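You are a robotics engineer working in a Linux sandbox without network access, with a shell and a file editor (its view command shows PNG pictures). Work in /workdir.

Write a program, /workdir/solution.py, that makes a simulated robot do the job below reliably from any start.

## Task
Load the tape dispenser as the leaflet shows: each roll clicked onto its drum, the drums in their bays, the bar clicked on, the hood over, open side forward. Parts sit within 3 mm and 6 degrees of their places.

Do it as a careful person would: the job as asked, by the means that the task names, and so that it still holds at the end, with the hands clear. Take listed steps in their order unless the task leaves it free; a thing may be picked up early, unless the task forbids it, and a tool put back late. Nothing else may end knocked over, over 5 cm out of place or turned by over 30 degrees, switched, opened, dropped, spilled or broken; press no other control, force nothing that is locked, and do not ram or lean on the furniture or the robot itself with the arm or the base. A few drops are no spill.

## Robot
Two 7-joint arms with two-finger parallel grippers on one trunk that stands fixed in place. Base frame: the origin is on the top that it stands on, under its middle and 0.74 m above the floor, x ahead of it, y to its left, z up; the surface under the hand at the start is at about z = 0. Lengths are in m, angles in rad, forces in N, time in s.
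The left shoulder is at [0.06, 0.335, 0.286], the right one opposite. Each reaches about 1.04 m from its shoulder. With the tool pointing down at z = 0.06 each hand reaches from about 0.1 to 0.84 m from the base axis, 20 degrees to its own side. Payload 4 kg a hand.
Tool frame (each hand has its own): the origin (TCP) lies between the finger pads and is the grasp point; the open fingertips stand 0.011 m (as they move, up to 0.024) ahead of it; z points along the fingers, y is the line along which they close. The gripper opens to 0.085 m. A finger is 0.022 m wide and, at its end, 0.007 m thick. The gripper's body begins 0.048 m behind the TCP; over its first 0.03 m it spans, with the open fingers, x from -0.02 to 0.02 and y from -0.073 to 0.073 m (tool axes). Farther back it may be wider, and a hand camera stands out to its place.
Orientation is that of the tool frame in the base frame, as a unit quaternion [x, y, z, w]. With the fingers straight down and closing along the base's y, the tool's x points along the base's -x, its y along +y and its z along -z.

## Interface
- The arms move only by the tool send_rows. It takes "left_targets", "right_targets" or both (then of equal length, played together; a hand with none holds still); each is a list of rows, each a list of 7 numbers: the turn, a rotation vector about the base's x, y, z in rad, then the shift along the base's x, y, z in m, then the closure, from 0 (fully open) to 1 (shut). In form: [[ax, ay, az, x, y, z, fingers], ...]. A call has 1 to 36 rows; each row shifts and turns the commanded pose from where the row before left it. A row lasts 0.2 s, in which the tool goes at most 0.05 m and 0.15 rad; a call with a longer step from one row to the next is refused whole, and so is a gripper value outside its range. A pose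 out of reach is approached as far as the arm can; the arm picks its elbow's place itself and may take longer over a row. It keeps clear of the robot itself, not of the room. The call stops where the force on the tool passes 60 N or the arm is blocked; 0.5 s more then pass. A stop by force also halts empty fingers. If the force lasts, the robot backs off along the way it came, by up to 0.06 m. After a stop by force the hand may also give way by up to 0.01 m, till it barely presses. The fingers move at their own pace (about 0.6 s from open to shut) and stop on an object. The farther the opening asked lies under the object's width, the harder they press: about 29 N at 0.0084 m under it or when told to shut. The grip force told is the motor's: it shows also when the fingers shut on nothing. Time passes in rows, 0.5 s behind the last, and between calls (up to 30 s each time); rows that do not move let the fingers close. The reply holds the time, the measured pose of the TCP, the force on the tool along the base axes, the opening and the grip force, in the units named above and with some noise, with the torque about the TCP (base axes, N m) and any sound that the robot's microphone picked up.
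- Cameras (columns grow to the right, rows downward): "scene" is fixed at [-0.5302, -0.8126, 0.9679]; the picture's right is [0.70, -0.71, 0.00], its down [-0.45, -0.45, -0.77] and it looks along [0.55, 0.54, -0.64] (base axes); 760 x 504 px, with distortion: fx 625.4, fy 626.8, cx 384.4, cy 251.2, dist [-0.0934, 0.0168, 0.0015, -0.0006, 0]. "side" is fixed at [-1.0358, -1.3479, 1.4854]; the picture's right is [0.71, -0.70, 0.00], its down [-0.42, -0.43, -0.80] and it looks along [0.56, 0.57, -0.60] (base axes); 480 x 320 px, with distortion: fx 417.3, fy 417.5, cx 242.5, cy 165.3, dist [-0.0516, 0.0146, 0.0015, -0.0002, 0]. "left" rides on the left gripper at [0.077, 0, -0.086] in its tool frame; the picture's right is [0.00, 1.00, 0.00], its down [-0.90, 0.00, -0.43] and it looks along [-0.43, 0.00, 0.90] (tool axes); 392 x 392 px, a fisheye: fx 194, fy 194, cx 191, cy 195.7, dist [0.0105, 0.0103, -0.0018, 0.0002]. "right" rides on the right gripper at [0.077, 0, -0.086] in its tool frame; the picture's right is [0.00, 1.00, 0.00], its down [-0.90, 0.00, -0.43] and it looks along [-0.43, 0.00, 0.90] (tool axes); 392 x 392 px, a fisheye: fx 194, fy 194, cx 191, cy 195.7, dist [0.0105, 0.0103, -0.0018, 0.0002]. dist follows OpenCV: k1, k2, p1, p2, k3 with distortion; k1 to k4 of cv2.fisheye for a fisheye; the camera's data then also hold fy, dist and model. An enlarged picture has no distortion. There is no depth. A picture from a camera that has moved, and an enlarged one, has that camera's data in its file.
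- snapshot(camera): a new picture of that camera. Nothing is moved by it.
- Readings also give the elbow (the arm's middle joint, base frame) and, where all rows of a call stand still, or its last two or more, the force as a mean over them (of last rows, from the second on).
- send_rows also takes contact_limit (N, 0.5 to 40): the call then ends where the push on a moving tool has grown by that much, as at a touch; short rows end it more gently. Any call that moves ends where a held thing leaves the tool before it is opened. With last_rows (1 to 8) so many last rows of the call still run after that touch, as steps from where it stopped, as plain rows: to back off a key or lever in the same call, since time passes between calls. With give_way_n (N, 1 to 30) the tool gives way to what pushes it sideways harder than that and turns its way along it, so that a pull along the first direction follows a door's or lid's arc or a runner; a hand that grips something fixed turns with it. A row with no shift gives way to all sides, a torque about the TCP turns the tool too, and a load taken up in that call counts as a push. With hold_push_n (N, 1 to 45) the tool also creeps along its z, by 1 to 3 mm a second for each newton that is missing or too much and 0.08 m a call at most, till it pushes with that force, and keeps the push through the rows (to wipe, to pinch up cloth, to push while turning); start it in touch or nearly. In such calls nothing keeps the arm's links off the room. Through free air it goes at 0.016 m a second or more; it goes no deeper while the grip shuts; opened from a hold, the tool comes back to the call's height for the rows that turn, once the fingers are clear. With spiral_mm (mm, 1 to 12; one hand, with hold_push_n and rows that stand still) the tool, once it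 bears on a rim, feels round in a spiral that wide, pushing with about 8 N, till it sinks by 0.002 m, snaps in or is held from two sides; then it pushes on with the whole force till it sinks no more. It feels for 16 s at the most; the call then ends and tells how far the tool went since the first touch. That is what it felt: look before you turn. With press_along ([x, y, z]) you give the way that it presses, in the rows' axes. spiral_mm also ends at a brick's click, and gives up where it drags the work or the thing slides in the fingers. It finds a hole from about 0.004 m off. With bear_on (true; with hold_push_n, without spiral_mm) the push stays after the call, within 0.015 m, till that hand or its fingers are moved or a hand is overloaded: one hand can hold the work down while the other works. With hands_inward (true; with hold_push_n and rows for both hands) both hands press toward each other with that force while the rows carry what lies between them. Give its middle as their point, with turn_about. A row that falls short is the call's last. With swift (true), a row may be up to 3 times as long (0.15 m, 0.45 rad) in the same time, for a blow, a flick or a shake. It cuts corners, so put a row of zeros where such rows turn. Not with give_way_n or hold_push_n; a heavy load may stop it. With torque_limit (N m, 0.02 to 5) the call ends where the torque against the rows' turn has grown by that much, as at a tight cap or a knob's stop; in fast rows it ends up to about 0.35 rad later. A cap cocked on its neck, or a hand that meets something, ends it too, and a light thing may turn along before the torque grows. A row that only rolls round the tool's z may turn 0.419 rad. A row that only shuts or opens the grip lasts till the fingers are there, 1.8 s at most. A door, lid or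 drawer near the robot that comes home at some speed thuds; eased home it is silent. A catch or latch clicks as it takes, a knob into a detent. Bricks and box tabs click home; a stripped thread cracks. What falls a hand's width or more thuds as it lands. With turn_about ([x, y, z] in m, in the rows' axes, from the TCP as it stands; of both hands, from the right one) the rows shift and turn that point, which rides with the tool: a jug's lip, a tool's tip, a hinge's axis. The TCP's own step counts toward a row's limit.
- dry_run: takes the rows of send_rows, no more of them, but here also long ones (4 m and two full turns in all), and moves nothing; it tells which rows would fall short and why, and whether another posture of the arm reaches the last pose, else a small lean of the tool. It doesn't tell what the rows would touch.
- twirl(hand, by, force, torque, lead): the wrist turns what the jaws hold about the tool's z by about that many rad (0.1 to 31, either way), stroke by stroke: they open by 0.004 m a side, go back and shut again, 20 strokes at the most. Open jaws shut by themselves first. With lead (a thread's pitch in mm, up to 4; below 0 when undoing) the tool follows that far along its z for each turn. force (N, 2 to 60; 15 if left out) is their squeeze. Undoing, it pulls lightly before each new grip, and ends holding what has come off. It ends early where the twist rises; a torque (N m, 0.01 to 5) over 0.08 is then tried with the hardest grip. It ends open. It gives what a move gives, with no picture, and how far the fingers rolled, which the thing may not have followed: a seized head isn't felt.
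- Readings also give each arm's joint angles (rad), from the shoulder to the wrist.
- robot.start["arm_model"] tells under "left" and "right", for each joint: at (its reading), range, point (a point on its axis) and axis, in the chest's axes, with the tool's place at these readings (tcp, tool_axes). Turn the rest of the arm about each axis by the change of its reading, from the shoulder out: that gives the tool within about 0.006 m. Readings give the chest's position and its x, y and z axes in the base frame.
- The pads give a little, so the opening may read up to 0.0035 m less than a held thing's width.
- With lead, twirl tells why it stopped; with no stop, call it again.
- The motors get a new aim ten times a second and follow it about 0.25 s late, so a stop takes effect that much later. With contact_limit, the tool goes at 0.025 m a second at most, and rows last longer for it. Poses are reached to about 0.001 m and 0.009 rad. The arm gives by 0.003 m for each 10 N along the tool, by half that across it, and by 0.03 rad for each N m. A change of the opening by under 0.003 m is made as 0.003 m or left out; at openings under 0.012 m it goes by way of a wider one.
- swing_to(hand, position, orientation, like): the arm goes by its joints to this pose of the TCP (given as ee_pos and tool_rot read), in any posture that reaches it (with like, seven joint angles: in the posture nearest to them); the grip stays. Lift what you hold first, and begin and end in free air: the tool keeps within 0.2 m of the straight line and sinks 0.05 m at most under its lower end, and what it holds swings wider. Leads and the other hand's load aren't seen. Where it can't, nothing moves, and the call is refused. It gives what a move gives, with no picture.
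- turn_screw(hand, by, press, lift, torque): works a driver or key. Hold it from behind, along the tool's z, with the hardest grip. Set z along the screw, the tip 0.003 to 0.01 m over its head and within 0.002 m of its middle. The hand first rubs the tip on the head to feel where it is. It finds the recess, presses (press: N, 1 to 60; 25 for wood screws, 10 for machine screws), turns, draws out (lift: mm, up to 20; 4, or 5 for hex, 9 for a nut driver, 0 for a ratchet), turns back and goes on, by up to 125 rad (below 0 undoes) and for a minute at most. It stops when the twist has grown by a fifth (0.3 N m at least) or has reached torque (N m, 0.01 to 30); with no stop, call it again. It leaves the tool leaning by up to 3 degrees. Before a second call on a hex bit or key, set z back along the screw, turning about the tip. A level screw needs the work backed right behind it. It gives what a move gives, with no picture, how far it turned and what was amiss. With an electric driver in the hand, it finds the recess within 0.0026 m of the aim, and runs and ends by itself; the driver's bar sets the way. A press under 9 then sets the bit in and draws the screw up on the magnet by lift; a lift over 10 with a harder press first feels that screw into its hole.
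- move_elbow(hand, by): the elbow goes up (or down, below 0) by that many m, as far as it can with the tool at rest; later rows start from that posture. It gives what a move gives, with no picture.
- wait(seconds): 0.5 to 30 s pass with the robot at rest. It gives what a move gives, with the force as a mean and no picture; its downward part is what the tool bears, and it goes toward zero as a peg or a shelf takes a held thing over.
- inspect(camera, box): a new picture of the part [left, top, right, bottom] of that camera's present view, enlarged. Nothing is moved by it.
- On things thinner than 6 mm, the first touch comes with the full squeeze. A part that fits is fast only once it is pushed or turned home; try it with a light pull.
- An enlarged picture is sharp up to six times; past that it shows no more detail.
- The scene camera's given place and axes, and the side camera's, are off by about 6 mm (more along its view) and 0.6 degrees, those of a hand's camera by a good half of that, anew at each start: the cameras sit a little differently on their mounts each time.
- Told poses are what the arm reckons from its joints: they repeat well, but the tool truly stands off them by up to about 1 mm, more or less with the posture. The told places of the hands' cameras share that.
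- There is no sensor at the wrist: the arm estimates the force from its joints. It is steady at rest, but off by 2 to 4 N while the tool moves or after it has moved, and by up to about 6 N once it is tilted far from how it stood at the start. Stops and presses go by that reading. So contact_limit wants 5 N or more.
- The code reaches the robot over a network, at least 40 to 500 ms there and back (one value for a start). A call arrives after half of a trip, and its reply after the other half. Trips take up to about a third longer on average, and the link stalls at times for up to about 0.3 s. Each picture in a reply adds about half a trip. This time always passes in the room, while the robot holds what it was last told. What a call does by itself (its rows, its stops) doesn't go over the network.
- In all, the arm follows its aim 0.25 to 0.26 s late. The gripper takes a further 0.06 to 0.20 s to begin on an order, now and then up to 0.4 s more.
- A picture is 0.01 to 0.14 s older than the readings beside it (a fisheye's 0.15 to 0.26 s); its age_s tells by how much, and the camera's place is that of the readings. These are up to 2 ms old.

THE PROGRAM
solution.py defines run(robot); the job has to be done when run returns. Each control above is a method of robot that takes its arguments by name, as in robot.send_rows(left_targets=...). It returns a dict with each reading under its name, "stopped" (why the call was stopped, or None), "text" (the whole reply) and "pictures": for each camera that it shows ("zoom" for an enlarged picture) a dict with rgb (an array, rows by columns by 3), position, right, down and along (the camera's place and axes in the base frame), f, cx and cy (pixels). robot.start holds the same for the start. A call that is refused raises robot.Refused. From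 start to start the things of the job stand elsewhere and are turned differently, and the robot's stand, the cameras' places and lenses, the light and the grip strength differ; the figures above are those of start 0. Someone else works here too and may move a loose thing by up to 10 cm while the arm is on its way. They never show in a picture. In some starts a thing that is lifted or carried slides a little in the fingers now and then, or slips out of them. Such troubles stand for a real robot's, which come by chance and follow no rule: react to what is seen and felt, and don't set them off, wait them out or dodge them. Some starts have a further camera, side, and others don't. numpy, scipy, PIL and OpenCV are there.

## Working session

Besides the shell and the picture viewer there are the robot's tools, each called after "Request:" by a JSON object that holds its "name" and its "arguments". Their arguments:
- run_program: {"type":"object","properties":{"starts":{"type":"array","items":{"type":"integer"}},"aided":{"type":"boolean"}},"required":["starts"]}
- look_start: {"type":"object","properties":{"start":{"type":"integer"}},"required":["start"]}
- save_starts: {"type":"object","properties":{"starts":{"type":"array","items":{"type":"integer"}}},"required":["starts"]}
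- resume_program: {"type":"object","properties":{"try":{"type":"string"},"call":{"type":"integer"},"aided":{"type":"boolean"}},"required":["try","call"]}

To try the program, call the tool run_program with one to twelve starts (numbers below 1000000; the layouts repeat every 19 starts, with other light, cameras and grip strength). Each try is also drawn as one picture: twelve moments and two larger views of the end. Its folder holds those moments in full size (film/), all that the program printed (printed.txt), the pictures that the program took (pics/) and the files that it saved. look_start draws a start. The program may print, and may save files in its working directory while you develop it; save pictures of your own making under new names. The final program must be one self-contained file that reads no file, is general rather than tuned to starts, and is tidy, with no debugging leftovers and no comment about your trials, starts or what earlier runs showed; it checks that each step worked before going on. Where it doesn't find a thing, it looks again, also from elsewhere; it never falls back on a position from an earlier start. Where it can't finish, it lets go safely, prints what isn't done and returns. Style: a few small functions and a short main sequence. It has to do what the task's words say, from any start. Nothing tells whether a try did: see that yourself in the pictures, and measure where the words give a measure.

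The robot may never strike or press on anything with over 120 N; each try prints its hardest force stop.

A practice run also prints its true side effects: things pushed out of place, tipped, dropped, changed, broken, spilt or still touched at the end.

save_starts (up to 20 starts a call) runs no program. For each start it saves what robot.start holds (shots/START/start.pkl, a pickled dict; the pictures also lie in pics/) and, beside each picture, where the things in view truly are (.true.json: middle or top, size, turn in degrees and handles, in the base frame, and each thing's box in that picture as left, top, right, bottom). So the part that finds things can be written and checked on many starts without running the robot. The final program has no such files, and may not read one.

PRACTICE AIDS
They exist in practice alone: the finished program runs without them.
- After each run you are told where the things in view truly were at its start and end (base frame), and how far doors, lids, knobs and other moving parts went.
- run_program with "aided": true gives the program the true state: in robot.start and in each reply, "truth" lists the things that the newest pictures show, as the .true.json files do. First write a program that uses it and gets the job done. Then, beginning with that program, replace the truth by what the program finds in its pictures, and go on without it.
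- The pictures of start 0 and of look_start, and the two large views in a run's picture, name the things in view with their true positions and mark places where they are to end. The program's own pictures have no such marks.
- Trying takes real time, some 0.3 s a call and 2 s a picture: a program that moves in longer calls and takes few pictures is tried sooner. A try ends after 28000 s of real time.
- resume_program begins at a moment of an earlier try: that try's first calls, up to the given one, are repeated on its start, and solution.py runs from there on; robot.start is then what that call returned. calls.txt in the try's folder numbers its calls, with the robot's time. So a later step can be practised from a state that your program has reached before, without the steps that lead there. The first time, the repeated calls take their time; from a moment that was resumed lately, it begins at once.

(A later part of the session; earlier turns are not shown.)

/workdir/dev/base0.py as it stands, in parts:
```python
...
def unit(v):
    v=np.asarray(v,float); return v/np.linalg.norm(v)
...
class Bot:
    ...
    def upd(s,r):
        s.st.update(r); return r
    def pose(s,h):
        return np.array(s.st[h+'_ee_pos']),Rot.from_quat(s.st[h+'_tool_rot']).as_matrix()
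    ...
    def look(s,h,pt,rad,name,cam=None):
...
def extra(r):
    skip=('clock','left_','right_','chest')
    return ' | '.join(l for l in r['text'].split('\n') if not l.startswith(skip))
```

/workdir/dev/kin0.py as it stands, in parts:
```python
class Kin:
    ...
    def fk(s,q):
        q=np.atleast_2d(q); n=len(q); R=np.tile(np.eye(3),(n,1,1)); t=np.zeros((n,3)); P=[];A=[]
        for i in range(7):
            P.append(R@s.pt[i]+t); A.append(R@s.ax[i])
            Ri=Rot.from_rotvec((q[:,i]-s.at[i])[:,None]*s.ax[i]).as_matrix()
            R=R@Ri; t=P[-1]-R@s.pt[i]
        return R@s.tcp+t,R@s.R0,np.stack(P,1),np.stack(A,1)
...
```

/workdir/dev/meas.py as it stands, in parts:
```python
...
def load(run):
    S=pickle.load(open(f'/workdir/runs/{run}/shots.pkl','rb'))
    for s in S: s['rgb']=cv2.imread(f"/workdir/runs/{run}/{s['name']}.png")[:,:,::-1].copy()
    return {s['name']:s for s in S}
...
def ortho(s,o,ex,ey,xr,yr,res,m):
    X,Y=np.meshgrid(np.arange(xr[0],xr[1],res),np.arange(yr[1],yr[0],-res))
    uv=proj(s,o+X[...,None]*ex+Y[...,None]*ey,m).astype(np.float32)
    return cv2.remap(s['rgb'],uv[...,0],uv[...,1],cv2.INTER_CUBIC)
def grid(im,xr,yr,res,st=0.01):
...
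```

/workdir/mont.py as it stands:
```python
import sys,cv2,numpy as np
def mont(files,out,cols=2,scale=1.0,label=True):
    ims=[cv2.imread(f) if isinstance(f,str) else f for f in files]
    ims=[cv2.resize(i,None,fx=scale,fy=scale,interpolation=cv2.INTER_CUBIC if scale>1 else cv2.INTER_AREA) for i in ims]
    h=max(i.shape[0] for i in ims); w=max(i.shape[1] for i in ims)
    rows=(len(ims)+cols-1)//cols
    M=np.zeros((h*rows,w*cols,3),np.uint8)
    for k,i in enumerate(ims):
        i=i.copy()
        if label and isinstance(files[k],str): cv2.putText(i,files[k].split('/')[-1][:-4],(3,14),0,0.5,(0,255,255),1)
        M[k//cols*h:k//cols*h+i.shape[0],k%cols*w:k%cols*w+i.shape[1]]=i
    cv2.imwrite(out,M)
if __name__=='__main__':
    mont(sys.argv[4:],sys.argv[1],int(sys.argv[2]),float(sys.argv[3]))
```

```bash
cd /workdir; R=runs/006_start5; grep -v "^swing\|^grip0.02 " $R/printed.txt | cut -c1-150 | head -52; python3 mont.py view/a.png 5 0.78 $R/g{25,0.0,4.0,6.0,7.5}.png $R/a{2,3,4,7,8,10,11,12,13,14}.png
```

```text
grip0.025 t 12.9 [0.1275 0.0825 0.2059] F [1.2, -1.4, -0.7] w 0.0252 0.0  None
down t 14.7 [0.1281 0.0835 0.0269] F [0.2, -1.2, -0.4] w 0.0252 0.1  None
grip0.0 t 16.3 [0.1283 0.0829 0.0266] F [0.5, -0.4, -0.5] w 0.0076 33.0  None
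grip0.004 t 18.9 [0.1282 0.083  0.0264] F [0.3, -0.4, -0.4] w 0.0079 13.5  None
grip0.006 t 21.6 [0.1283 0.083  0.0264] F [0.7, -0.5, -0.4] w 0.0079 19.8  None
grip0.0075 t 24.0 [0.1282 0.083  0.0263] F [0.5, -0.4, -0.4] w 0.0083 20.7  None
grip0.009 t 26.4 [0.1282 0.0831 0.0261] F [0.4, -0.6, -0.4] w 0.0086 1.0  None
grip0.007 t 29.5 [0.1282 0.0831 0.0261] F [0.2, -0.6, -0.7] w 0.0086 3.3  None
grip0.007 t 32.1 [0.1282 0.0832 0.0269] F [0.2, 0.1, -0.7] w 0.0083 4.9  None
up t 33.2 [0.128  0.0819 0.1004] F [0.7, 0.2, -0.3] w 0.0083 4.1 None None
    narrow tape roll [0.128, 0.122, 0.079] 105.0 0 [0.073, 0.085]
    yellow drum [0.409, 0.193, 0.023] -100.0 0 [0.004, 0.042]
    narrow tape roll [0.41, 0.191, 0.039] 94.0 0 [0.033, 0.046]
set t 40.0 [0.4015 0.1526 0.0464] F [0.6, -0.4, 1.4] w 0.0094 5.7  None
    yellow drum [0.408, 0.194, 0.023] -99.0 0 [0.004, 0.042]
    narrow tape roll [0.41, 0.193, 0.031] 94.0 7 [0.019, 0.043]
grip0.025 t 41.8 [0.4014 0.1527 0.0463] F [0.2, 0.1, 0.3] w 0.0245 0.0  None
    yellow drum [0.408, 0.194, 0.023] -99.0 0 [0.004, 0.042]
    narrow tape roll [0.408, 0.194, 0.024] 95.0 0 [0.018, 0.03]
grip0.073 t 44.6 [0.4024 0.1521 0.0801] F [-0.1, -0.6, -0.4] w 0.0734 0.2  None
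STOP left stopped in row 8 (left hand): the force on the tool changed by as much as was asked; the commanded pose now lies on the row's line, as far a
off left [ 0.0001 -0.0002  0.0055] 0.008 left joints allow a turn about the tool's z of: [4.363, -4.014] | stopped in row 8 (left hand): the force on 
touch t 48.0 [0.4091 0.1928 0.0455] F [1.4, -0.6, 1.3] w 0.0734 0.4 stopped in row 8 (left hand): the force on the tool changed  None
push19 t 49.7 [0.4092 0.192  0.0434] F [-2.3, -0.1, 17.9] w 0.0756 6.4  snap
STOP left stopped in row 1 (left hand): the held thing left the tool; the commanded pose is now the measured one
off left [-0.0003  0.0009 -0.007 ] 0.004 left joints allow a turn about the tool's z of: [4.363, -4.014] | stopped in row 1 (left hand): the held thin
grip0.03 t 52.8 [0.4095 0.1934 0.0803] F [0.4, -0.3, 0.4] w 0.0302 0.0  None
grip0 t 54.9 [0.4079 0.1928 0.0544] F [0.8, 0.3, 0.2] w 0.0101 32.9  None
    yellow drum [0.41, 0.193, 0.219] -100.0 0 [0.2, 0.238]
    narrow tape roll [0.41, 0.193, 0.219] 94.0 0 [0.213, 0.225]
refused left [0.33  0.002 0.27 ] [[ 0.07  0.79 -0.    2.44 -1.64  1.58 -1.48]] it found no way there; nothing moved
    yellow drum [0.41, 0.193, 0.219] -100.0 0 [0.2, 0.238]
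    narrow tape roll [0.41, 0.193, 0.219] 94.0 0 [0.212, 0.225]
grip0.035 t 68.1 [ 0.35   -0.3002  0.4202] F [-0.8, -0.2, -0.5] w 0.0353 0.1  None
down t 75.0 [ 0.3304 -0.0298  0.3271] F [-2.1, 0.8, 2.2] w 0.0353 0.2  None
grip0 t 76.9 [ 0.3304 -0.0298  0.327 ] F [-2.2, 0.6, 2.3] w 0.0 24.5  None
left t 76.9 [0.4097 0.1933 0.2499] F [0.1, 0.4, -0.4] w 0.0101 32.9 None None
grip0.03 t 78.0 [0.4097 0.1933 0.2499] F [0.3, 0.1, -0.1] w 0.0295 0.0  thud
    yellow drum [0.408, 0.193, 0.023] -100.0 0 [0.004, 0.042]
    narrow tape roll [0.408, 0.193, 0.023] 94.0 0 [0.017, 0.029]
    yellow drum [0.408, 0.193, 0.023] -100.0 0 [0.004, 0.042]
    narrow tape roll [0.408, 0.193, 0.023] 94.0 0 [0.017, 0.029]
    yellow drum [0.408, 0.193, 0.023] -100.0 0 [0.004, 0.042]
    narrow tape roll [0.408, 0.193, 0.023] 94.0 0 [0.017, 0.029]
set t 93.7 [ 0.1968 -0.2104  0.123 ] F [0.4, 1.7, -0.4] w 0.0 24.4  None
grip0.03 t 95.3 [ 0.1968 -0.2103  0.1231] F [0.2, 1.3, -0.4] w 0.0299 0.0  None
    bench tape dispenser [0.261, -0.228, 0.042] 11.0 0 [0.0, 0.084]
    yellow drum [0.408, 0.193, 0.023] -100.0 0 [0.004, 0.042]
    narrow tape roll [0.408, 0.193, 0.023] 94.0 0 [0.017, 0.029]
[ 0.19904943 -0.2237425   0.07      ]
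grip0.085 t 108.0 [0.2998 0.1004 0.2998] F [1.1, 0.6, -1.0] w 0.085 0.0  None
grip0.04 t 109.9 [0.2998 0.1004 0.2998] F [1.2, 0.5, -1.0] w 0.0403 0.0  None
```

View /workdir/view/a.png

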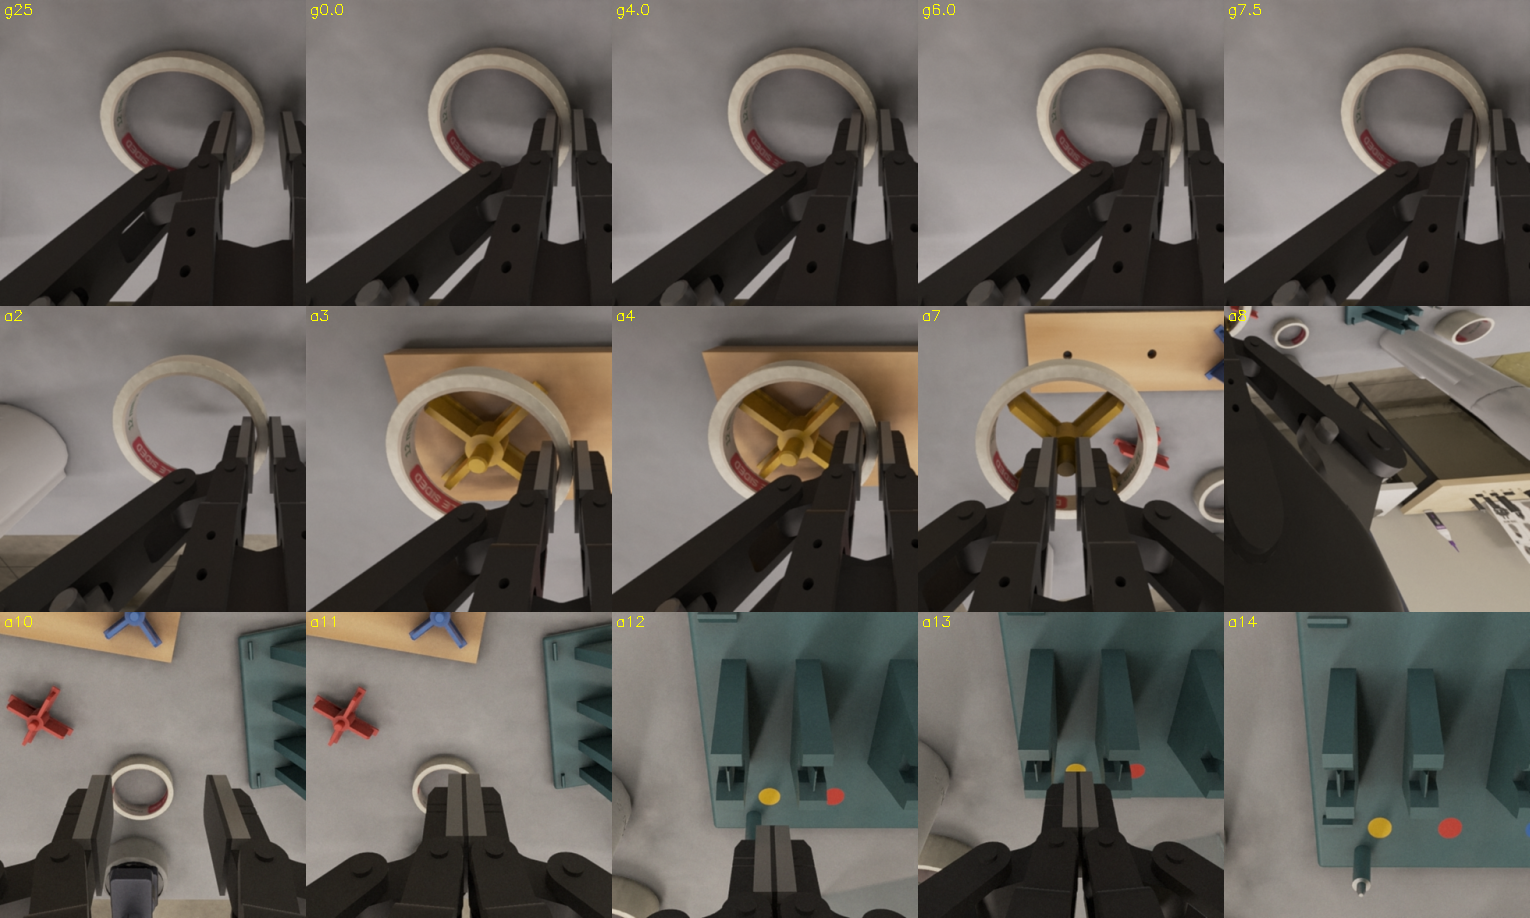

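```bash
cd /workdir/dev; cat > m5.py <<'E'
from geofit import *
S=load('006_start5'); ims=[]; m=np.zeros(6)
for n in('g25','g0.0','g6.0','g7.0'):
    xr=(-0.055,0.055); im=grid(ortho(S[n],np.array([0.128,0.124,0.012]),np.array([0,-1,0]),np.array([1,0,0]),xr,xr,0.00029,m),xr,xr,0.00029); ims.append(im)
top=np.hstack(ims); ims=[]
for n in('o0_85','o0_0','o1_0'):
    s=S[n]; p,R=s['tool']; xr=(-0.1,0.1) if n[1]=='0' else (-0.07,0.13); yr=(-0.04,0.24)
    im=grid(ortho(s,p,R[:,1] if n[1]=='0' else R[:,0],-R[:,2],xr,yr,0.000395,m),xr,yr,0.000395,0.02); ims.append(np.clip(im.astype(float)**0.7*5.5,0,255).astype(np.uint8))
bot=np.hstack(ims); w=min(top.shape[1],bot.shape[1])
cv2.imwrite('../view/a.png',np.vstack([top[:,:w],bot[:,:w]]))
E
python3 m5.py
```

```text
(no output)
```

View /workdir/view/a.png

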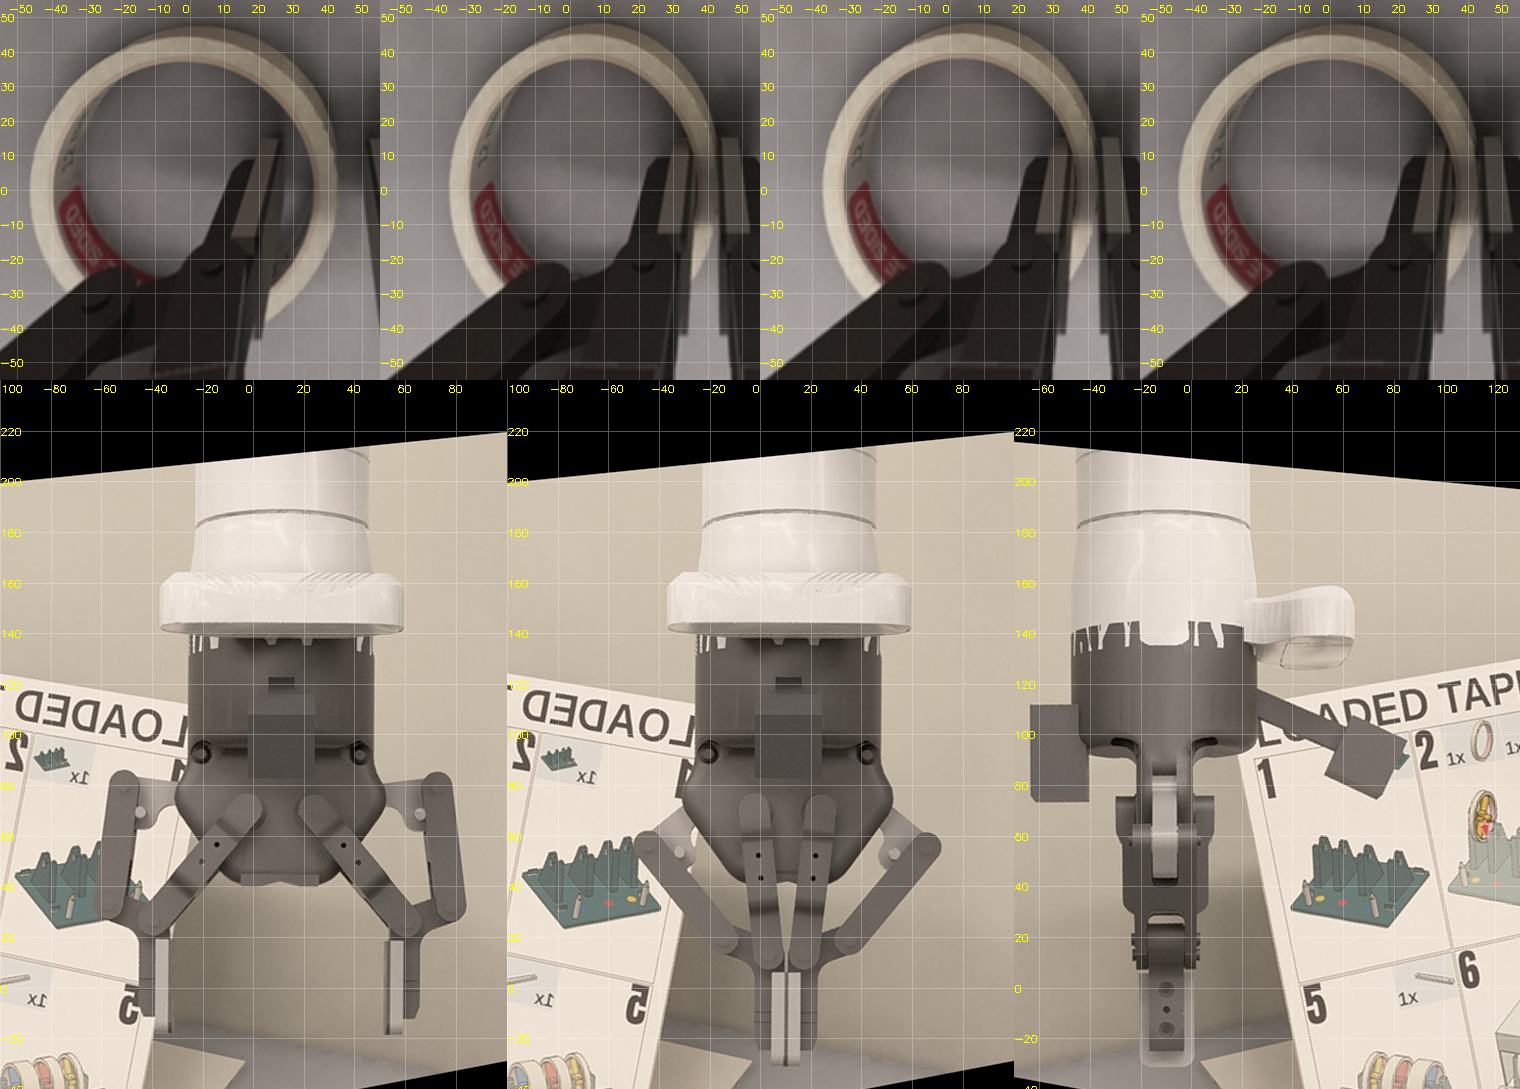

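```bash
cd /workdir; cat > dev/e5.py <<'E'
def run(robot):
    b=Bot(robot); H=('left','right'); out=[]
    def state(): return {h:(b.st[h+'_joint angles'],b.st[h+'_gripper_width'],b.st[h+'_ee_pos'],b.st[h+'_tool_rot']) for h in H}
    for c,P in robot.start['pictures'].items(): out.append((c,P,state(),'start'))
    b.upd(robot.send_rows(**{h+'_targets':[[0,0,0,0,0,(0.42-b.pose(h)[0][2])/4,0]]*4 for h in H}))
    for k in(1,0,-1):
        rows={}
        for h in H:
            K=Kin(robot.start,h); q=np.array(b.st[h+'_joint angles']); ax=K.fk(q)[3][0,6]
            s=np.sign(robot.start[h+'_joint angles'][6]); rows[h+'_targets']=[[*map(float,ax*(k*s*2.1-q[6])/8),0,0,0,0]]*8
        r=b.upd(robot.send_rows(**rows)); print(r['stopped'],extra(r)[-60:],b.st['left_joint angles'],b.st['right_joint angles'])
        for h in H: out.append((h,robot.snapshot(camera=h)['pictures'][h],state(),'survey'))
    T={t['name']:t for t in robot.start['truth']+robot.snapshot(camera='scene')['truth']+robot.snapshot(camera='left')['truth']+robot.snapshot(camera='right')['truth']}
    for n,t in T.items():
        if 'carton' in n or 'leaflet' in n: continue
        c=np.array(t['centre']); best=[]
        for h in H:
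            p,R=b.pose(h); v=unit(R.T@(c-p)-[0.077,0,-0.086]); 
            if v@[-0.4305,0,0.9026]>0.6 and v[0]>-0.5: best.append((np.linalg.norm(c-p),h))
        if best:
            h=min(best)[1]; P=b.look(h,c,max(t['size'])*0.6+0.015,'z')
            if P: out.append((h,P,state(),n))
    pickle.dump(dict(views=out,truth=T,start={k:v for k,v in robot.start.items() if k!='pictures'}),open('survey.pkl','wb'))
E
cat dev/base0.py dev/kin0.py dev/e5.py > solution.py
```

```text
(no output)
```

Request:
{"name": "run_program", "arguments": {"starts": [0,1,2,3,4,6,7,8,9,10,15,18], "aided": true}}

```text
start 0: the program ran to its end; ended at 17 s after 22 calls; force stops 0; side effects: none; picture: runs/007_start0/film.png
truly, at the start (base frame, m): bench tape dispenser middle [0.244, -0.004, 0.042], turned 168.0 degrees; yellow drum middle [0.416, 0.412, 0.023], turned -105.0 degrees; red drum middle [0.389, 0.314, 0.029], turned -105.0 degrees; blue drum middle [0.362, 0.216, 0.035], turned -105.0 degrees; clear dust hood middle [0.394, -0.314, 0.068], turned -96.0 degrees; narrow tape roll middle [0.22, 0.457, 0.006], turned -78.0 degrees; medium tape roll middle [0.194, 0.219, 0.012], turned 33.0 degrees; wide tape roll middle [0.167, -0.235, 0.018], turned -107.0 degrees; tape rest bar middle [0.168, -0.464, 0.006], turned -44.0 degrees; leaflet middle [0.603, 0.048, 0.133], turned -93.0 degrees; loading board middle [0.389, 0.314, 0.007], turned -105.0 degrees
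truly, at the end (base frame, m): bench tape dispenser middle [0.244, -0.004, 0.042], turned 168.0 degrees; yellow drum middle [0.416, 0.412, 0.023], turned -105.0 degrees; red drum middle [0.389, 0.314, 0.029], turned -105.0 degrees; blue drum middle [0.362, 0.216, 0.035], turned -105.0 degrees; clear dust hood middle [0.394, -0.314, 0.068], turned -96.0 degrees; narrow tape roll middle [0.22, 0.457, 0.006], turned -78.0 degrees; medium tape roll middle [0.194, 0.219, 0.012], turned 33.0 degrees; wide tape roll middle [0.167, -0.235, 0.018], turned -107.0 degrees; tape rest bar middle [0.168, -0.464, 0.006], turned -44.0 degrees; leaflet middle [0.603, 0.048, 0.133], turned -93.0 degrees; loading board middle [0.389, 0.314, 0.007], turned -105.0 degrees
None t joints allow a turn about the tool's z of: [5.585, -1.222] [0.131, 0.302, -0.492, 1.175, 0.145, 1.7, 2.124] [-0.672, 0.456, -1.311, 1.23, 0.45, 1.766, 2.182]
None t joints allow a turn about the tool's z of: [3.665, -2.618] [1.082, 0.332, 0.955, 1.213, -0.265, 1.726, 0.386] [0.311, 0.208, 0.293, 1.265, -0.061, 1.677, 0.483]
None t joints allow a turn about the tool's z of: [1.571, -5.236] [1.286, 0.599, 1.653, 1.218, -0.627, 1.899, -1.756] [0.688, 0.244, 0.824, 1.281, -0.183, 1.689, -1.976]

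start 1: the program ran to its end; ended at 13 s after 21 calls; force stops 0; side effects: none; picture: runs/007_start1/film.png
truly, at the start (base frame, m): bench tape dispenser middle [0.3, -0.263, 0.042], turned 84.0 degrees; yellow drum middle [0.362, 0.307, 0.023], turned -91.0 degrees; red drum middle [0.43, -0.048, 0.025], turned 6.0 degrees; blue drum middle [0.326, -0.067, 0.031], turned -104.0 degrees; clear dust hood middle [0.294, -0.617, 0.068], turned 15.0 degrees; narrow tape roll middle [0.19, 0.234, 0.006], turned -79.0 degrees; medium tape roll middle [0.156, 0.079, 0.012], turned 23.0 degrees; wide tape roll middle [0.029, -0.207, 0.018], turned 100.0 degrees; tape rest bar middle [0.204, -0.45, 0.006], turned 36.0 degrees; leaflet middle [0.602, -0.129, 0.133], turned -93.0 degrees; loading board middle [0.36, 0.205, 0.007], turned -91.0 degrees
truly, at the end (base frame, m): bench tape dispenser middle [0.3, -0.263, 0.042], turned 84.0 degrees; yellow drum middle [0.362, 0.307, 0.023], turned -91.0 degrees; red drum middle [0.43, -0.048, 0.025], turned 6.0 degrees; blue drum middle [0.326, -0.067, 0.031], turned -104.0 degrees; clear dust hood middle [0.294, -0.617, 0.068], turned 15.0 degrees; narrow tape roll middle [0.19, 0.234, 0.006], turned -79.0 degrees; medium tape roll middle [0.156, 0.079, 0.012], turned 23.0 degrees; wide tape roll middle [0.029, -0.207, 0.018], turned 100.0 degrees; tape rest bar middle [0.204, -0.45, 0.006], turned 36.0 degrees; leaflet middle [0.602, -0.129, 0.133], turned -93.0 degrees
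None ht joints allow a turn about the tool's z of: [1.047, -5.76] [0.74, 0.602, 0.024, 0.656, -0.014, 1.883, 2.114] [-0.607, 0.368, 0.173, 1.042, -0.065, 1.738, -2.115]
None t joints allow a turn about the tool's z of: [2.967, -3.665] [0.883, 0.607, 0.421, 0.667, -0.248, 1.899, 0.112] [-1.012, 0.422, -0.545, 1.018, 0.211, 1.756, -0.208]
None t joints allow a turn about the tool's z of: [5.411, -1.396] [1.03, 0.663, 0.901, 0.674, -0.548, 1.957, -1.962] [-1.241, 0.56, -1.122, 1.009, 0.506, 1.831, 1.885]

start 2: the program ran to its end; ended at 11 s after 23 calls; force stops 0; side effects: none; picture: runs/007_start2/film.png
truly, at the start (base frame, m): bench tape dispenser middle [0.218, 0.279, 0.042], turned 94.0 degrees; yellow drum middle [0.494, 0.554, 0.019], turned -147.0 degrees; red drum middle [0.252, 0.596, 0.025], turned 95.0 degrees; blue drum middle [0.355, 0.488, 0.035], turned -90.0 degrees; clear dust hood middle [0.378, 0.025, 0.068], turned -79.0 degrees; narrow tape roll middle [0.133, 0.745, 0.006], turned -12.0 degrees; medium tape roll middle [0.149, 0.551, 0.012], turned -4.0 degrees; wide tape roll middle [0.164, 0.054, 0.018], turned 166.0 degrees; tape rest bar middle [0.163, -0.072, 0.006], turned -161.0 degrees; loading board middle [0.355, 0.59, 0.007], turned -90.0 degrees; leaflet middle [0.562, 0.257, 0.133], turned -90.0 degrees
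truly, at the end (base frame, m): bench tape dispenser middle [0.218, 0.279, 0.042], turned 94.0 degrees; yellow drum middle [0.494, 0.554, 0.019], turned -147.0 degrees; red drum middle [0.252, 0.596, 0.025], turned 95.0 degrees; blue drum middle [0.355, 0.488, 0.035], turned -90.0 degrees; clear dust hood middle [0.378, 0.025, 0.068], turned -79.0 degrees; narrow tape roll middle [0.133, 0.745, 0.006], turned -12.0 degrees; medium tape roll middle [0.149, 0.551, 0.012], turned -4.0 degrees; wide tape roll middle [0.164, 0.054, 0.018], turned 166.0 degrees; tape rest bar middle [0.163, -0.072, 0.006], turned -161.0 degrees; leaflet middle [0.562, 0.257, 0.133], turned -90.0 degrees; loading board middle [0.355, 0.59, 0.007], turned -90.0 degrees
None ht joints allow a turn about the tool's z of: [5.76, -1.047] [0.209, 0.274, 0.892, 1.262, -0.216, 1.703, -2.122] [0.855, 0.389, 0.04, 1.007, -0.014, 1.745, 2.108]
None t joints allow a turn about the tool's z of: [3.665, -3.142] [-0.885, 0.286, -0.679, 1.223, 0.175, 1.689, -0.384] [1.141, 0.408, 0.557, 1.023, -0.216, 1.761, 0.15]
None t joints allow a turn about the tool's z of: [1.396, -5.411] [-1.171, 0.475, -1.323, 1.216, 0.464, 1.768, 1.826] [1.374, 0.506, 1.077, 1.026, -0.454, 1.834, -1.911]

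start 3: the program ran to its end; ended at 18 s after 23 calls; force stops 0; side effects: none; picture: runs/007_start3/film.png
truly, at the start (base frame, m): bench tape dispenser middle [0.246, -0.205, 0.042], turned -79.0 degrees; yellow drum middle [0.355, 0.239, 0.023], turned -82.0 degrees; red drum middle [0.37, 0.138, 0.029], turned -82.0 degrees; blue drum middle [0.427, -0.085, 0.031], turned 48.0 degrees; clear dust hood middle [0.392, -0.478, 0.068], turned -117.0 degrees; narrow tape roll middle [0.221, 0.224, 0.006], turned -69.0 degrees; medium tape roll middle [0.152, 0.004, 0.012], turned 93.0 degrees; wide tape roll middle [0.133, -0.471, 0.018], turned -164.0 degrees; tape rest bar middle [0.143, -0.625, 0.006], turned 22.0 degrees; leaflet middle [0.608, -0.203, 0.133], turned -88.0 degrees; loading board middle [0.37, 0.138, 0.007], turned -82.0 degrees
truly, at the end (base frame, m): bench tape dispenser middle [0.246, -0.205, 0.042], turned -79.0 degrees; yellow drum middle [0.355, 0.239, 0.023], turned -82.0 degrees; red drum middle [0.37, 0.138, 0.029], turned -82.0 degrees; blue drum middle [0.427, -0.085, 0.031], turned 48.0 degrees; clear dust hood middle [0.392, -0.478, 0.068], turned -117.0 degrees; narrow tape roll middle [0.221, 0.224, 0.006], turned -69.0 degrees; medium tape roll middle [0.152, 0.004, 0.012], turned 93.0 degrees; wide tape roll middle [0.133, -0.471, 0.018], turned -164.0 degrees; tape rest bar middle [0.143, -0.625, 0.006], turned 22.0 degrees; leaflet middle [0.608, -0.203, 0.133], turned -88.0 degrees
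None t joints allow a turn about the tool's z of: [1.571, -5.236] [0.846, 0.667, 0.258, 0.541, -0.171, 1.946, 2.112] [0.148, 0.164, 0.695, 1.347, -0.108, 1.67, -2.115]
None t joints allow a turn about the tool's z of: [2.793, -4.014] [0.956, 0.693, 0.658, 0.546, -0.44, 1.981, 0.096] [-0.979, 0.222, -0.754, 1.309, 0.148, 1.672, -0.272]
None t joints allow a turn about the tool's z of: [5.236, -1.571] [1.035, 0.735, 0.991, 0.553, -0.672, 2.028, -2.018] [-1.274, 0.412, -1.374, 1.3, 0.401, 1.742, 1.84]

start 4: the program ran to its end; ended at 23 s after 22 calls; force stops 0; side effects: none; picture: runs/007_start4/film.png
truly, at the start (base frame, m): bench tape dispenser middle [0.218, 0.027, 0.042], turned -173.0 degrees; yellow drum middle [0.417, 0.477, 0.023], turned -103.0 degrees; red drum middle [0.407, 0.097, 0.025], turned 72.0 degrees; blue drum middle [0.372, 0.278, 0.035], turned -103.0 degrees; clear dust hood middle [0.515, -0.193, 0.068], turned -6.0 degrees; narrow tape roll middle [0.21, 0.484, 0.006], turned 10.0 degrees; medium tape roll middle [0.188, 0.287, 0.012], turned -94.0 degrees; wide tape roll middle [0.156, -0.173, 0.018], turned -42.0 degrees; tape rest bar middle [0.297, -0.372, 0.006], turned -142.0 degrees; leaflet middle [0.6, 0.102, 0.133], turned -94.0 degrees; loading board middle [0.394, 0.378, 0.007], turned -103.0 degrees
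truly, at the end (base frame, m): bench tape dispenser middle [0.218, 0.027, 0.042], turned -173.0 degrees; yellow drum middle [0.417, 0.477, 0.023], turned -103.0 degrees; red drum middle [0.407, 0.097, 0.025], turned 72.0 degrees; blue drum middle [0.372, 0.278, 0.035], turned -103.0 degrees; clear dust hood middle [0.515, -0.193, 0.068], turned -6.0 degrees; narrow tape roll middle [0.21, 0.484, 0.006], turned 10.0 degrees; medium tape roll middle [0.188, 0.287, 0.012], turned -94.0 degrees; wide tape roll middle [0.156, -0.173, 0.018], turned -42.0 degrees; tape rest bar middle [0.297, -0.372, 0.006], turned -142.0 degrees; leaflet middle [0.6, 0.102, 0.133], turned -94.0 degrees
None t joints allow a turn about the tool's z of: [5.585, -1.222] [0.024, 0.253, -0.539, 1.241, 0.129, 1.684, 2.119] [-0.553, 0.436, -1.175, 1.194, 0.41, 1.749, 2.169]
None t joints allow a turn about the tool's z of: [4.189, -2.618] [1.133, 0.288, 1.04, 1.281, -0.25, 1.712, 0.387] [0.461, 0.241, 0.452, 1.237, -0.105, 1.677, 0.475]
None t joints allow a turn about the tool's z of: [1.571, -5.236] [1.292, 0.614, 1.765, 1.283, -0.641, 1.92, -1.693] [0.787, 0.298, 0.953, 1.248, -0.243, 1.702, -1.962]

start 6: the program ran to its end; ended at 13 s after 22 calls; force stops 0; side effects: none; picture: runs/007_start6/film.png
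truly, at the start (base frame, m): bench tape dispenser middle [0.268, -0.247, 0.042], turned 3.0 degrees; yellow drum middle [0.305, 0.142, 0.023], turned -90.0 degrees; red drum middle [0.501, 0.05, 0.025], turned 175.0 degrees; blue drum middle [0.305, -0.062, 0.035], turned -90.0 degrees; clear dust hood middle [0.299, -0.52, 0.068], turned -88.0 degrees; narrow tape roll middle [0.071, 0.208, 0.006], turned 2.0 degrees; medium tape roll middle [-0.003, -0.153, 0.012], turned -110.0 degrees; wide tape roll middle [0.105, -0.45, 0.018], turned -68.0 degrees; tape rest bar middle [0.111, -0.627, 0.006], turned -116.0 degrees; leaflet middle [0.528, -0.241, 0.133], turned -85.0 degrees; loading board middle [0.305, 0.04, 0.007], turned -90.0 degrees; sealed tape carton middle [0.56, 0.28, 0.055], turned -84.0 degrees
truly, at the end (base frame, m): bench tape dispenser middle [0.268, -0.247, 0.042], turned 3.0 degrees; yellow drum middle [0.305, 0.142, 0.023], turned -90.0 degrees; red drum middle [0.501, 0.05, 0.025], turned 175.0 degrees; blue drum middle [0.305, -0.062, 0.035], turned -90.0 degrees; clear dust hood middle [0.299, -0.52, 0.068], turned -88.0 degrees; narrow tape roll middle [0.071, 0.208, 0.006], turned 2.0 degrees; medium tape roll middle [-0.003, -0.153, 0.012], turned -110.0 degrees; wide tape roll middle [0.105, -0.45, 0.018], turned -68.0 degrees; tape rest bar middle [0.111, -0.627, 0.006], turned -116.0 degrees; leaflet middle [0.528, -0.241, 0.133], turned -85.0 degrees; loading board middle [0.305, 0.04, 0.007], turned -90.0 degrees
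None ht joints allow a turn about the tool's z of: [1.92, -5.236] [0.719, 1.026, -0.239, 0.059, 0.234, 2.058, 2.107] [0.148, 0.122, 0.658, 1.559, -0.075, 1.487, -2.112]
None t joints allow a turn about the tool's z of: [2.967, -4.189] [0.796, 0.993, 0.944, 0.155, -0.871, 2.053, 0.077] [-1.03, 0.175, -0.733, 1.522, 0.113, 1.491, -0.211]
None ht joints allow a turn about the tool's z of: [5.236, -1.92] [0.74, 1.005, 0.321, 0.093, -0.304, 2.049, -1.89] [-1.401, 0.541, -1.62, 1.511, 0.538, 1.642, 1.628]

start 7: the program ran to its end; ended at 11 s after 22 calls; force stops 0; side effects: none; picture: runs/007_start7/film.png
truly, at the start (base frame, m): bench tape dispenser middle [0.503, 0.004, 0.042], turned 176.0 degrees; yellow drum middle [0.895, -0.035, 0.023], turned 172.0 degrees; red drum middle [0.783, -0.283, 0.025], turned -163.0 degrees; blue drum middle [0.612, 0.19, 0.031], turned -158.0 degrees; clear dust hood middle [0.181, 0.148, 0.068], turned 117.0 degrees; narrow tape roll middle [0.924, 0.185, 0.006], turned 50.0 degrees; medium tape roll middle [0.736, 0.251, 0.012], turned 100.0 degrees; wide tape roll middle [0.011, 0.123, 0.018], turned -154.0 degrees; tape rest bar middle [0.319, 0.084, 0.006], turned -104.0 degrees; leaflet middle [0.459, -0.248, 0.133], turned -173.0 degrees
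truly, at the end (base frame, m): bench tape dispenser middle [0.503, 0.004, 0.042], turned 176.0 degrees; yellow drum middle [0.895, -0.035, 0.023], turned 172.0 degrees; red drum middle [0.783, -0.283, 0.025], turned -163.0 degrees; blue drum middle [0.612, 0.19, 0.031], turned -158.0 degrees; clear dust hood middle [0.181, 0.148, 0.068], turned 117.0 degrees; narrow tape roll middle [0.924, 0.185, 0.006], turned 50.0 degrees; medium tape roll middle [0.736, 0.251, 0.012], turned 100.0 degrees; wide tape roll middle [0.011, 0.123, 0.018], turned -154.0 degrees; tape rest bar middle [0.319, 0.084, 0.006], turned -104.0 degrees; leaflet middle [0.459, -0.248, 0.133], turned -173.0 degrees
None t joints allow a turn about the tool's z of: [5.411, -1.047] [-0.106, 0.213, -0.614, 1.297, 0.12, 1.672, 2.121] [0.122, 0.339, -0.572, 1.14, 0.185, 1.716, 2.126]
None ht joints allow a turn about the tool's z of: [3.84, -2.793] [1.031, 0.199, 0.874, 1.335, -0.157, 1.681, 0.302] [1.049, 0.349, 0.888, 1.176, -0.265, 1.737, 0.398]
None t joints allow a turn about the tool's z of: [1.396, -5.236] [1.333, 0.38, 1.499, 1.342, -0.391, 1.759, -1.838] [1.269, 0.588, 1.576, 1.18, -0.613, 1.894, -1.778]

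start 8: the program ran to its end; ended at 12 s after 22 calls; force stops 0; side effects: none; picture: runs/007_start8/film.png
truly, at the start (base frame, m): bench tape dispenser middle [0.321, -0.28, 0.042], turned 176.0 degrees; yellow drum middle [0.396, 0.127, 0.023], turned -90.0 degrees; red drum middle [0.397, 0.025, 0.029], turned -90.0 degrees; blue drum middle [0.397, -0.077, 0.035], turned -90.0 degrees; clear dust hood middle [0.369, -0.561, 0.068], turned -5.0 degrees; narrow tape roll middle [0.121, 0.1, 0.006], turned -51.0 degrees; medium tape roll middle [0.238, -0.073, 0.012], turned 120.0 degrees; wide tape roll middle [0.157, -0.468, 0.018], turned 29.0 degrees; tape rest bar middle [0.172, -0.734, 0.006], turned -130.0 degrees; loading board middle [0.397, 0.025, 0.007], turned -90.0 degrees; sealed tape carton middle [0.61, 0.23, 0.055], turned -84.0 degrees; leaflet middle [0.598, -0.307, 0.133], turned -89.0 degrees
truly, at the end (base frame, m): bench tape dispenser middle [0.321, -0.28, 0.042], turned 176.0 degrees; yellow drum middle [0.396, 0.127, 0.023], turned -90.0 degrees; red drum middle [0.397, 0.025, 0.029], turned -90.0 degrees; blue drum middle [0.397, -0.077, 0.035], turned -90.0 degrees; clear dust hood middle [0.369, -0.561, 0.068], turned -5.0 degrees; narrow tape roll middle [0.121, 0.1, 0.006], turned -51.0 degrees; medium tape roll middle [0.238, -0.073, 0.012], turned 120.0 degrees; wide tape roll middle [0.157, -0.468, 0.018], turned 29.0 degrees; tape rest bar middle [0.172, -0.734, 0.006], turned -130.0 degrees; loading board middle [0.397, 0.025, 0.007], turned -90.0 degrees; leaflet middle [0.598, -0.307, 0.133], turned -89.0 degrees; sealed tape carton middle [0.61, 0.23, 0.055], turned -84.0 degrees
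None t joints allow a turn about the tool's z of: [1.047, -5.585] [0.63, 0.852, 0.021, 0.236, -0.016, 2.051, 2.105] [-0.492, 0.374, 0.38, 1.051, -0.138, 1.742, -2.107]
None ht joints allow a turn about the tool's z of: [2.967, -3.84] [0.691, 0.834, 0.424, 0.286, -0.347, 2.035, 0.061] [-1.011, 0.417, -0.531, 1.025, 0.209, 1.754, -0.272]
None t joints allow a turn about the tool's z of: [5.411, -1.396] [0.698, 0.831, 0.469, 0.293, -0.382, 2.033, -2.089] [-1.243, 0.572, -1.145, 1.002, 0.531, 1.85, 1.868]

start 9: the program ran to its end; ended at 12 s after 23 calls; force stops 0; side effects: none; picture: runs/007_start9/film.png
truly, at the start (base frame, m): bench tape dispenser middle [0.355, 0.132, 0.042], turned 179.0 degrees; yellow drum middle [0.355, 0.492, 0.023], turned -90.0 degrees; red drum middle [0.523, 0.401, 0.025], turned -57.0 degrees; blue drum middle [0.246, 0.343, 0.031], turned -116.0 degrees; clear dust hood middle [0.351, -0.086, 0.068], turned -91.0 degrees; narrow tape roll middle [0.128, 0.521, 0.006], turned -116.0 degrees; medium tape roll middle [0.094, 0.168, 0.012], turned 132.0 degrees; wide tape roll middle [0.126, -0.036, 0.018], turned 99.0 degrees; tape rest bar middle [0.253, -0.294, 0.006], turned -48.0 degrees; leaflet middle [0.598, 0.071, 0.133], turned -90.0 degrees; loading board middle [0.355, 0.39, 0.007], turned -90.0 degrees; sealed tape carton middle [0.61, 0.63, 0.055], turned -84.0 degrees
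truly, at the end (base frame, m): bench tape dispenser middle [0.355, 0.132, 0.042], turned 179.0 degrees; yellow drum middle [0.355, 0.492, 0.023], turned -90.0 degrees; red drum middle [0.523, 0.401, 0.025], turned -57.0 degrees; blue drum middle [0.246, 0.343, 0.031], turned -116.0 degrees; clear dust hood middle [0.351, -0.086, 0.068], turned -91.0 degrees; narrow tape roll middle [0.128, 0.521, 0.006], turned -116.0 degrees; medium tape roll middle [0.094, 0.168, 0.012], turned 132.0 degrees; wide tape roll middle [0.126, -0.036, 0.018], turned 99.0 degrees; tape rest bar middle [0.253, -0.294, 0.006], turned -48.0 degrees; leaflet middle [0.598, 0.071, 0.133], turned -90.0 degrees; loading board middle [0.355, 0.39, 0.007], turned -90.0 degrees
None t joints allow a turn about the tool's z of: [5.585, -1.047] [0.737, 0.243, 1.154, 1.347, -0.227, 1.689, -2.171] [0.311, 0.606, -0.415, 0.689, 0.244, 1.878, 2.126]
None t joints allow a turn about the tool's z of: [3.491, -3.142] [-0.382, 0.176, -0.332, 1.312, 0.054, 1.658, -0.311] [0.564, 0.579, 0.267, 0.707, -0.148, 1.871, 0.195]
None t joints allow a turn about the tool's z of: [1.222, -5.411] [-0.909, 0.328, -1.155, 1.295, 0.3, 1.7, 1.85] [0.73, 0.613, 0.714, 0.714, -0.4, 1.908, -1.97]

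start 10: the program ran to its end; ended at 13 s after 22 calls; force stops 0; side effects: none; picture: runs/007_start10/film.png
truly, at the start (base frame, m): bench tape dispenser middle [0.245, 0.057, 0.042], turned -53.0 degrees; yellow drum middle [0.42, 0.48, 0.023], turned -89.0 degrees; red drum middle [0.421, 0.378, 0.029], turned -89.0 degrees; blue drum middle [0.422, 0.277, 0.035], turned -89.0 degrees; clear dust hood middle [0.36, -0.2, 0.068], turned 147.0 degrees; narrow tape roll middle [0.108, 0.448, 0.006], turned 174.0 degrees; medium tape roll middle [0.168, 0.317, 0.012], turned -86.0 degrees; wide tape roll middle [0.085, -0.195, 0.018], turned -143.0 degrees; tape rest bar middle [0.328, -0.372, 0.006], turned 26.0 degrees; leaflet middle [0.588, 0.115, 0.133], turned -90.0 degrees; loading board middle [0.421, 0.378, 0.007], turned -89.0 degrees; sealed tape carton middle [0.61, 0.63, 0.055], turned -84.0 degrees
truly, at the end (base frame, m): bench tape dispenser middle [0.245, 0.057, 0.042], turned -53.0 degrees; yellow drum middle [0.42, 0.48, 0.023], turned -89.0 degrees; red drum middle [0.421, 0.378, 0.029], turned -89.0 degrees; blue drum middle [0.422, 0.277, 0.035], turned -89.0 degrees; clear dust hood middle [0.36, -0.2, 0.068], turned 147.0 degrees; narrow tape roll middle [0.108, 0.448, 0.006], turned 174.0 degrees; medium tape roll middle [0.168, 0.317, 0.012], turned -86.0 degrees; wide tape roll middle [0.085, -0.195, 0.018], turned -143.0 degrees; tape rest bar middle [0.328, -0.372, 0.006], turned 26.0 degrees; leaflet middle [0.588, 0.115, 0.133], turned -90.0 degrees; loading board middle [0.421, 0.378, 0.007], turned -89.0 degrees
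None t joints allow a turn about the tool's z of: [5.585, -1.047] [-0.052, 0.265, -0.279, 1.199, 0.075, 1.689, 2.131] [0.365, 0.393, -0.333, 1.025, 0.129, 1.745, 2.122]
None t joints allow a turn about the tool's z of: [3.665, -2.967] [0.806, 0.321, 1.002, 1.234, -0.272, 1.721, 0.333] [0.853, 0.386, 0.517, 1.045, -0.188, 1.756, 0.251]
None t joints allow a turn about the tool's z of: [1.396, -5.411] [0.976, 0.611, 1.702, 1.241, -0.654, 1.915, -1.721] [1.11, 0.475, 1.052, 1.059, -0.422, 1.813, -1.915]

start 15: the program ran to its end; ended at 13 s after 23 calls; force stops 0; side effects: none; picture: runs/007_start15/film.png
truly, at the start (base frame, m): bench tape dispenser middle [0.297, 0.162, 0.042], turned 130.0 degrees; yellow drum middle [0.445, 0.385, 0.019], turned -82.0 degrees; red drum middle [0.579, 0.287, 0.029], turned -138.0 degrees; blue drum middle [0.503, 0.219, 0.035], turned -138.0 degrees; clear dust hood middle [0.11, -0.069, 0.068], turned 49.0 degrees; narrow tape roll middle [0.468, 0.575, 0.006], turned -109.0 degrees; medium tape roll middle [0.291, 0.423, 0.012], turned 114.0 degrees; wide tape roll middle [0.039, 0.142, 0.018], turned 64.0 degrees; tape rest bar middle [0.023, -0.164, 0.006], turned 140.0 degrees; leaflet middle [0.4, -0.093, 0.133], turned -135.0 degrees; loading board middle [0.579, 0.287, 0.007], turned -138.0 degrees
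truly, at the end (base frame, m): bench tape dispenser middle [0.297, 0.162, 0.042], turned 130.0 degrees; yellow drum middle [0.445, 0.385, 0.019], turned -82.0 degrees; red drum middle [0.579, 0.287, 0.029], turned -138.0 degrees; blue drum middle [0.503, 0.219, 0.035], turned -138.0 degrees; clear dust hood middle [0.11, -0.069, 0.068], turned 49.0 degrees; narrow tape roll middle [0.468, 0.575, 0.006], turned -109.0 degrees; medium tape roll middle [0.291, 0.423, 0.012], turned 114.0 degrees; wide tape roll middle [0.039, 0.142, 0.018], turned 64.0 degrees; tape rest bar middle [0.023, -0.164, 0.006], turned 140.0 degrees; leaflet middle [0.4, -0.093, 0.133], turned -135.0 degrees
None t joints allow a turn about the tool's z of: [5.585, -1.047] [0.098, 0.084, 0.515, 1.419, -0.045, 1.651, -2.101] [0.86, 0.417, 0.021, 0.967, -0.009, 1.761, 2.11]
None t joints allow a turn about the tool's z of: [3.665, -3.142] [-1.049, 0.148, -0.822, 1.386, 0.105, 1.653, -0.171] [1.182, 0.445, 0.625, 0.979, -0.257, 1.791, 0.18]
None t joints allow a turn about the tool's z of: [1.222, -5.411] [-1.363, 0.377, -1.492, 1.377, 0.374, 1.724, 1.792] [1.396, 0.553, 1.157, 0.986, -0.52, 1.871, -1.908]

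start 18: the program ran to its end; ended at 11 s after 22 calls; force stops 0; side effects: none; picture: runs/007_start18/film.png
truly, at the start (base frame, m): bench tape dispenser middle [0.473, -0.058, 0.042], turned -11.0 degrees; yellow drum middle [0.986, -0.062, 0.019], turned 93.0 degrees; red drum middle [0.779, -0.053, 0.029], turned -176.0 degrees; blue drum middle [0.677, -0.06, 0.035], turned -176.0 degrees; clear dust hood middle [0.217, -0.078, 0.068], turned -101.0 degrees; narrow tape roll middle [0.458, 0.138, 0.006], turned 76.0 degrees; medium tape roll middle [0.734, 0.117, 0.012], turned 17.0 degrees; wide tape roll middle [0.387, 0.27, 0.018], turned -160.0 degrees; tape rest bar middle [0.214, 0.058, 0.006], turned 177.0 degrees; leaflet middle [0.534, -0.301, 0.133], turned -176.0 degrees
truly, at the end (base frame, m): bench tape dispenser middle [0.473, -0.058, 0.042], turned -11.0 degrees; yellow drum middle [0.986, -0.062, 0.019], turned 93.0 degrees; red drum middle [0.779, -0.053, 0.029], turned -176.0 degrees; blue drum middle [0.677, -0.06, 0.035], turned -176.0 degrees; clear dust hood middle [0.217, -0.078, 0.068], turned -101.0 degrees; narrow tape roll middle [0.458, 0.138, 0.006], turned 76.0 degrees; medium tape roll middle [0.734, 0.117, 0.012], turned 17.0 degrees; wide tape roll middle [0.387, 0.27, 0.018], turned -160.0 degrees; tape rest bar middle [0.214, 0.058, 0.006], turned 177.0 degrees; leaflet middle [0.534, -0.301, 0.133], turned -176.0 degrees
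None t joints allow a turn about the tool's z of: [5.411, -1.571] [0.03, 0.187, -0.422, 1.306, 0.077, 1.667, 2.11] [-0.134, 0.272, -0.752, 1.253, 0.187, 1.688, 2.129]
None t joints allow a turn about the tool's z of: [4.014, -2.793] [1.169, 0.227, 1.077, 1.344, -0.199, 1.688, 0.314] [0.981, 0.229, 0.785, 1.292, -0.155, 1.684, 0.346]
None t joints allow a turn about the tool's z of: [1.571, -5.236] [1.332, 0.557, 1.782, 1.346, -0.569, 1.873, -1.674] [1.295, 0.379, 1.386, 1.302, -0.367, 1.749, -1.866]
```

```bash
ls /workdir/runs
```

```text
002_start5
003_start12
004_start14
005_start5
006_start5
007_start0
007_start1
007_start10
007_start15
007_start18
007_start2
007_start3
007_start4
007_start6
007_start7
007_start8
007_start9
```

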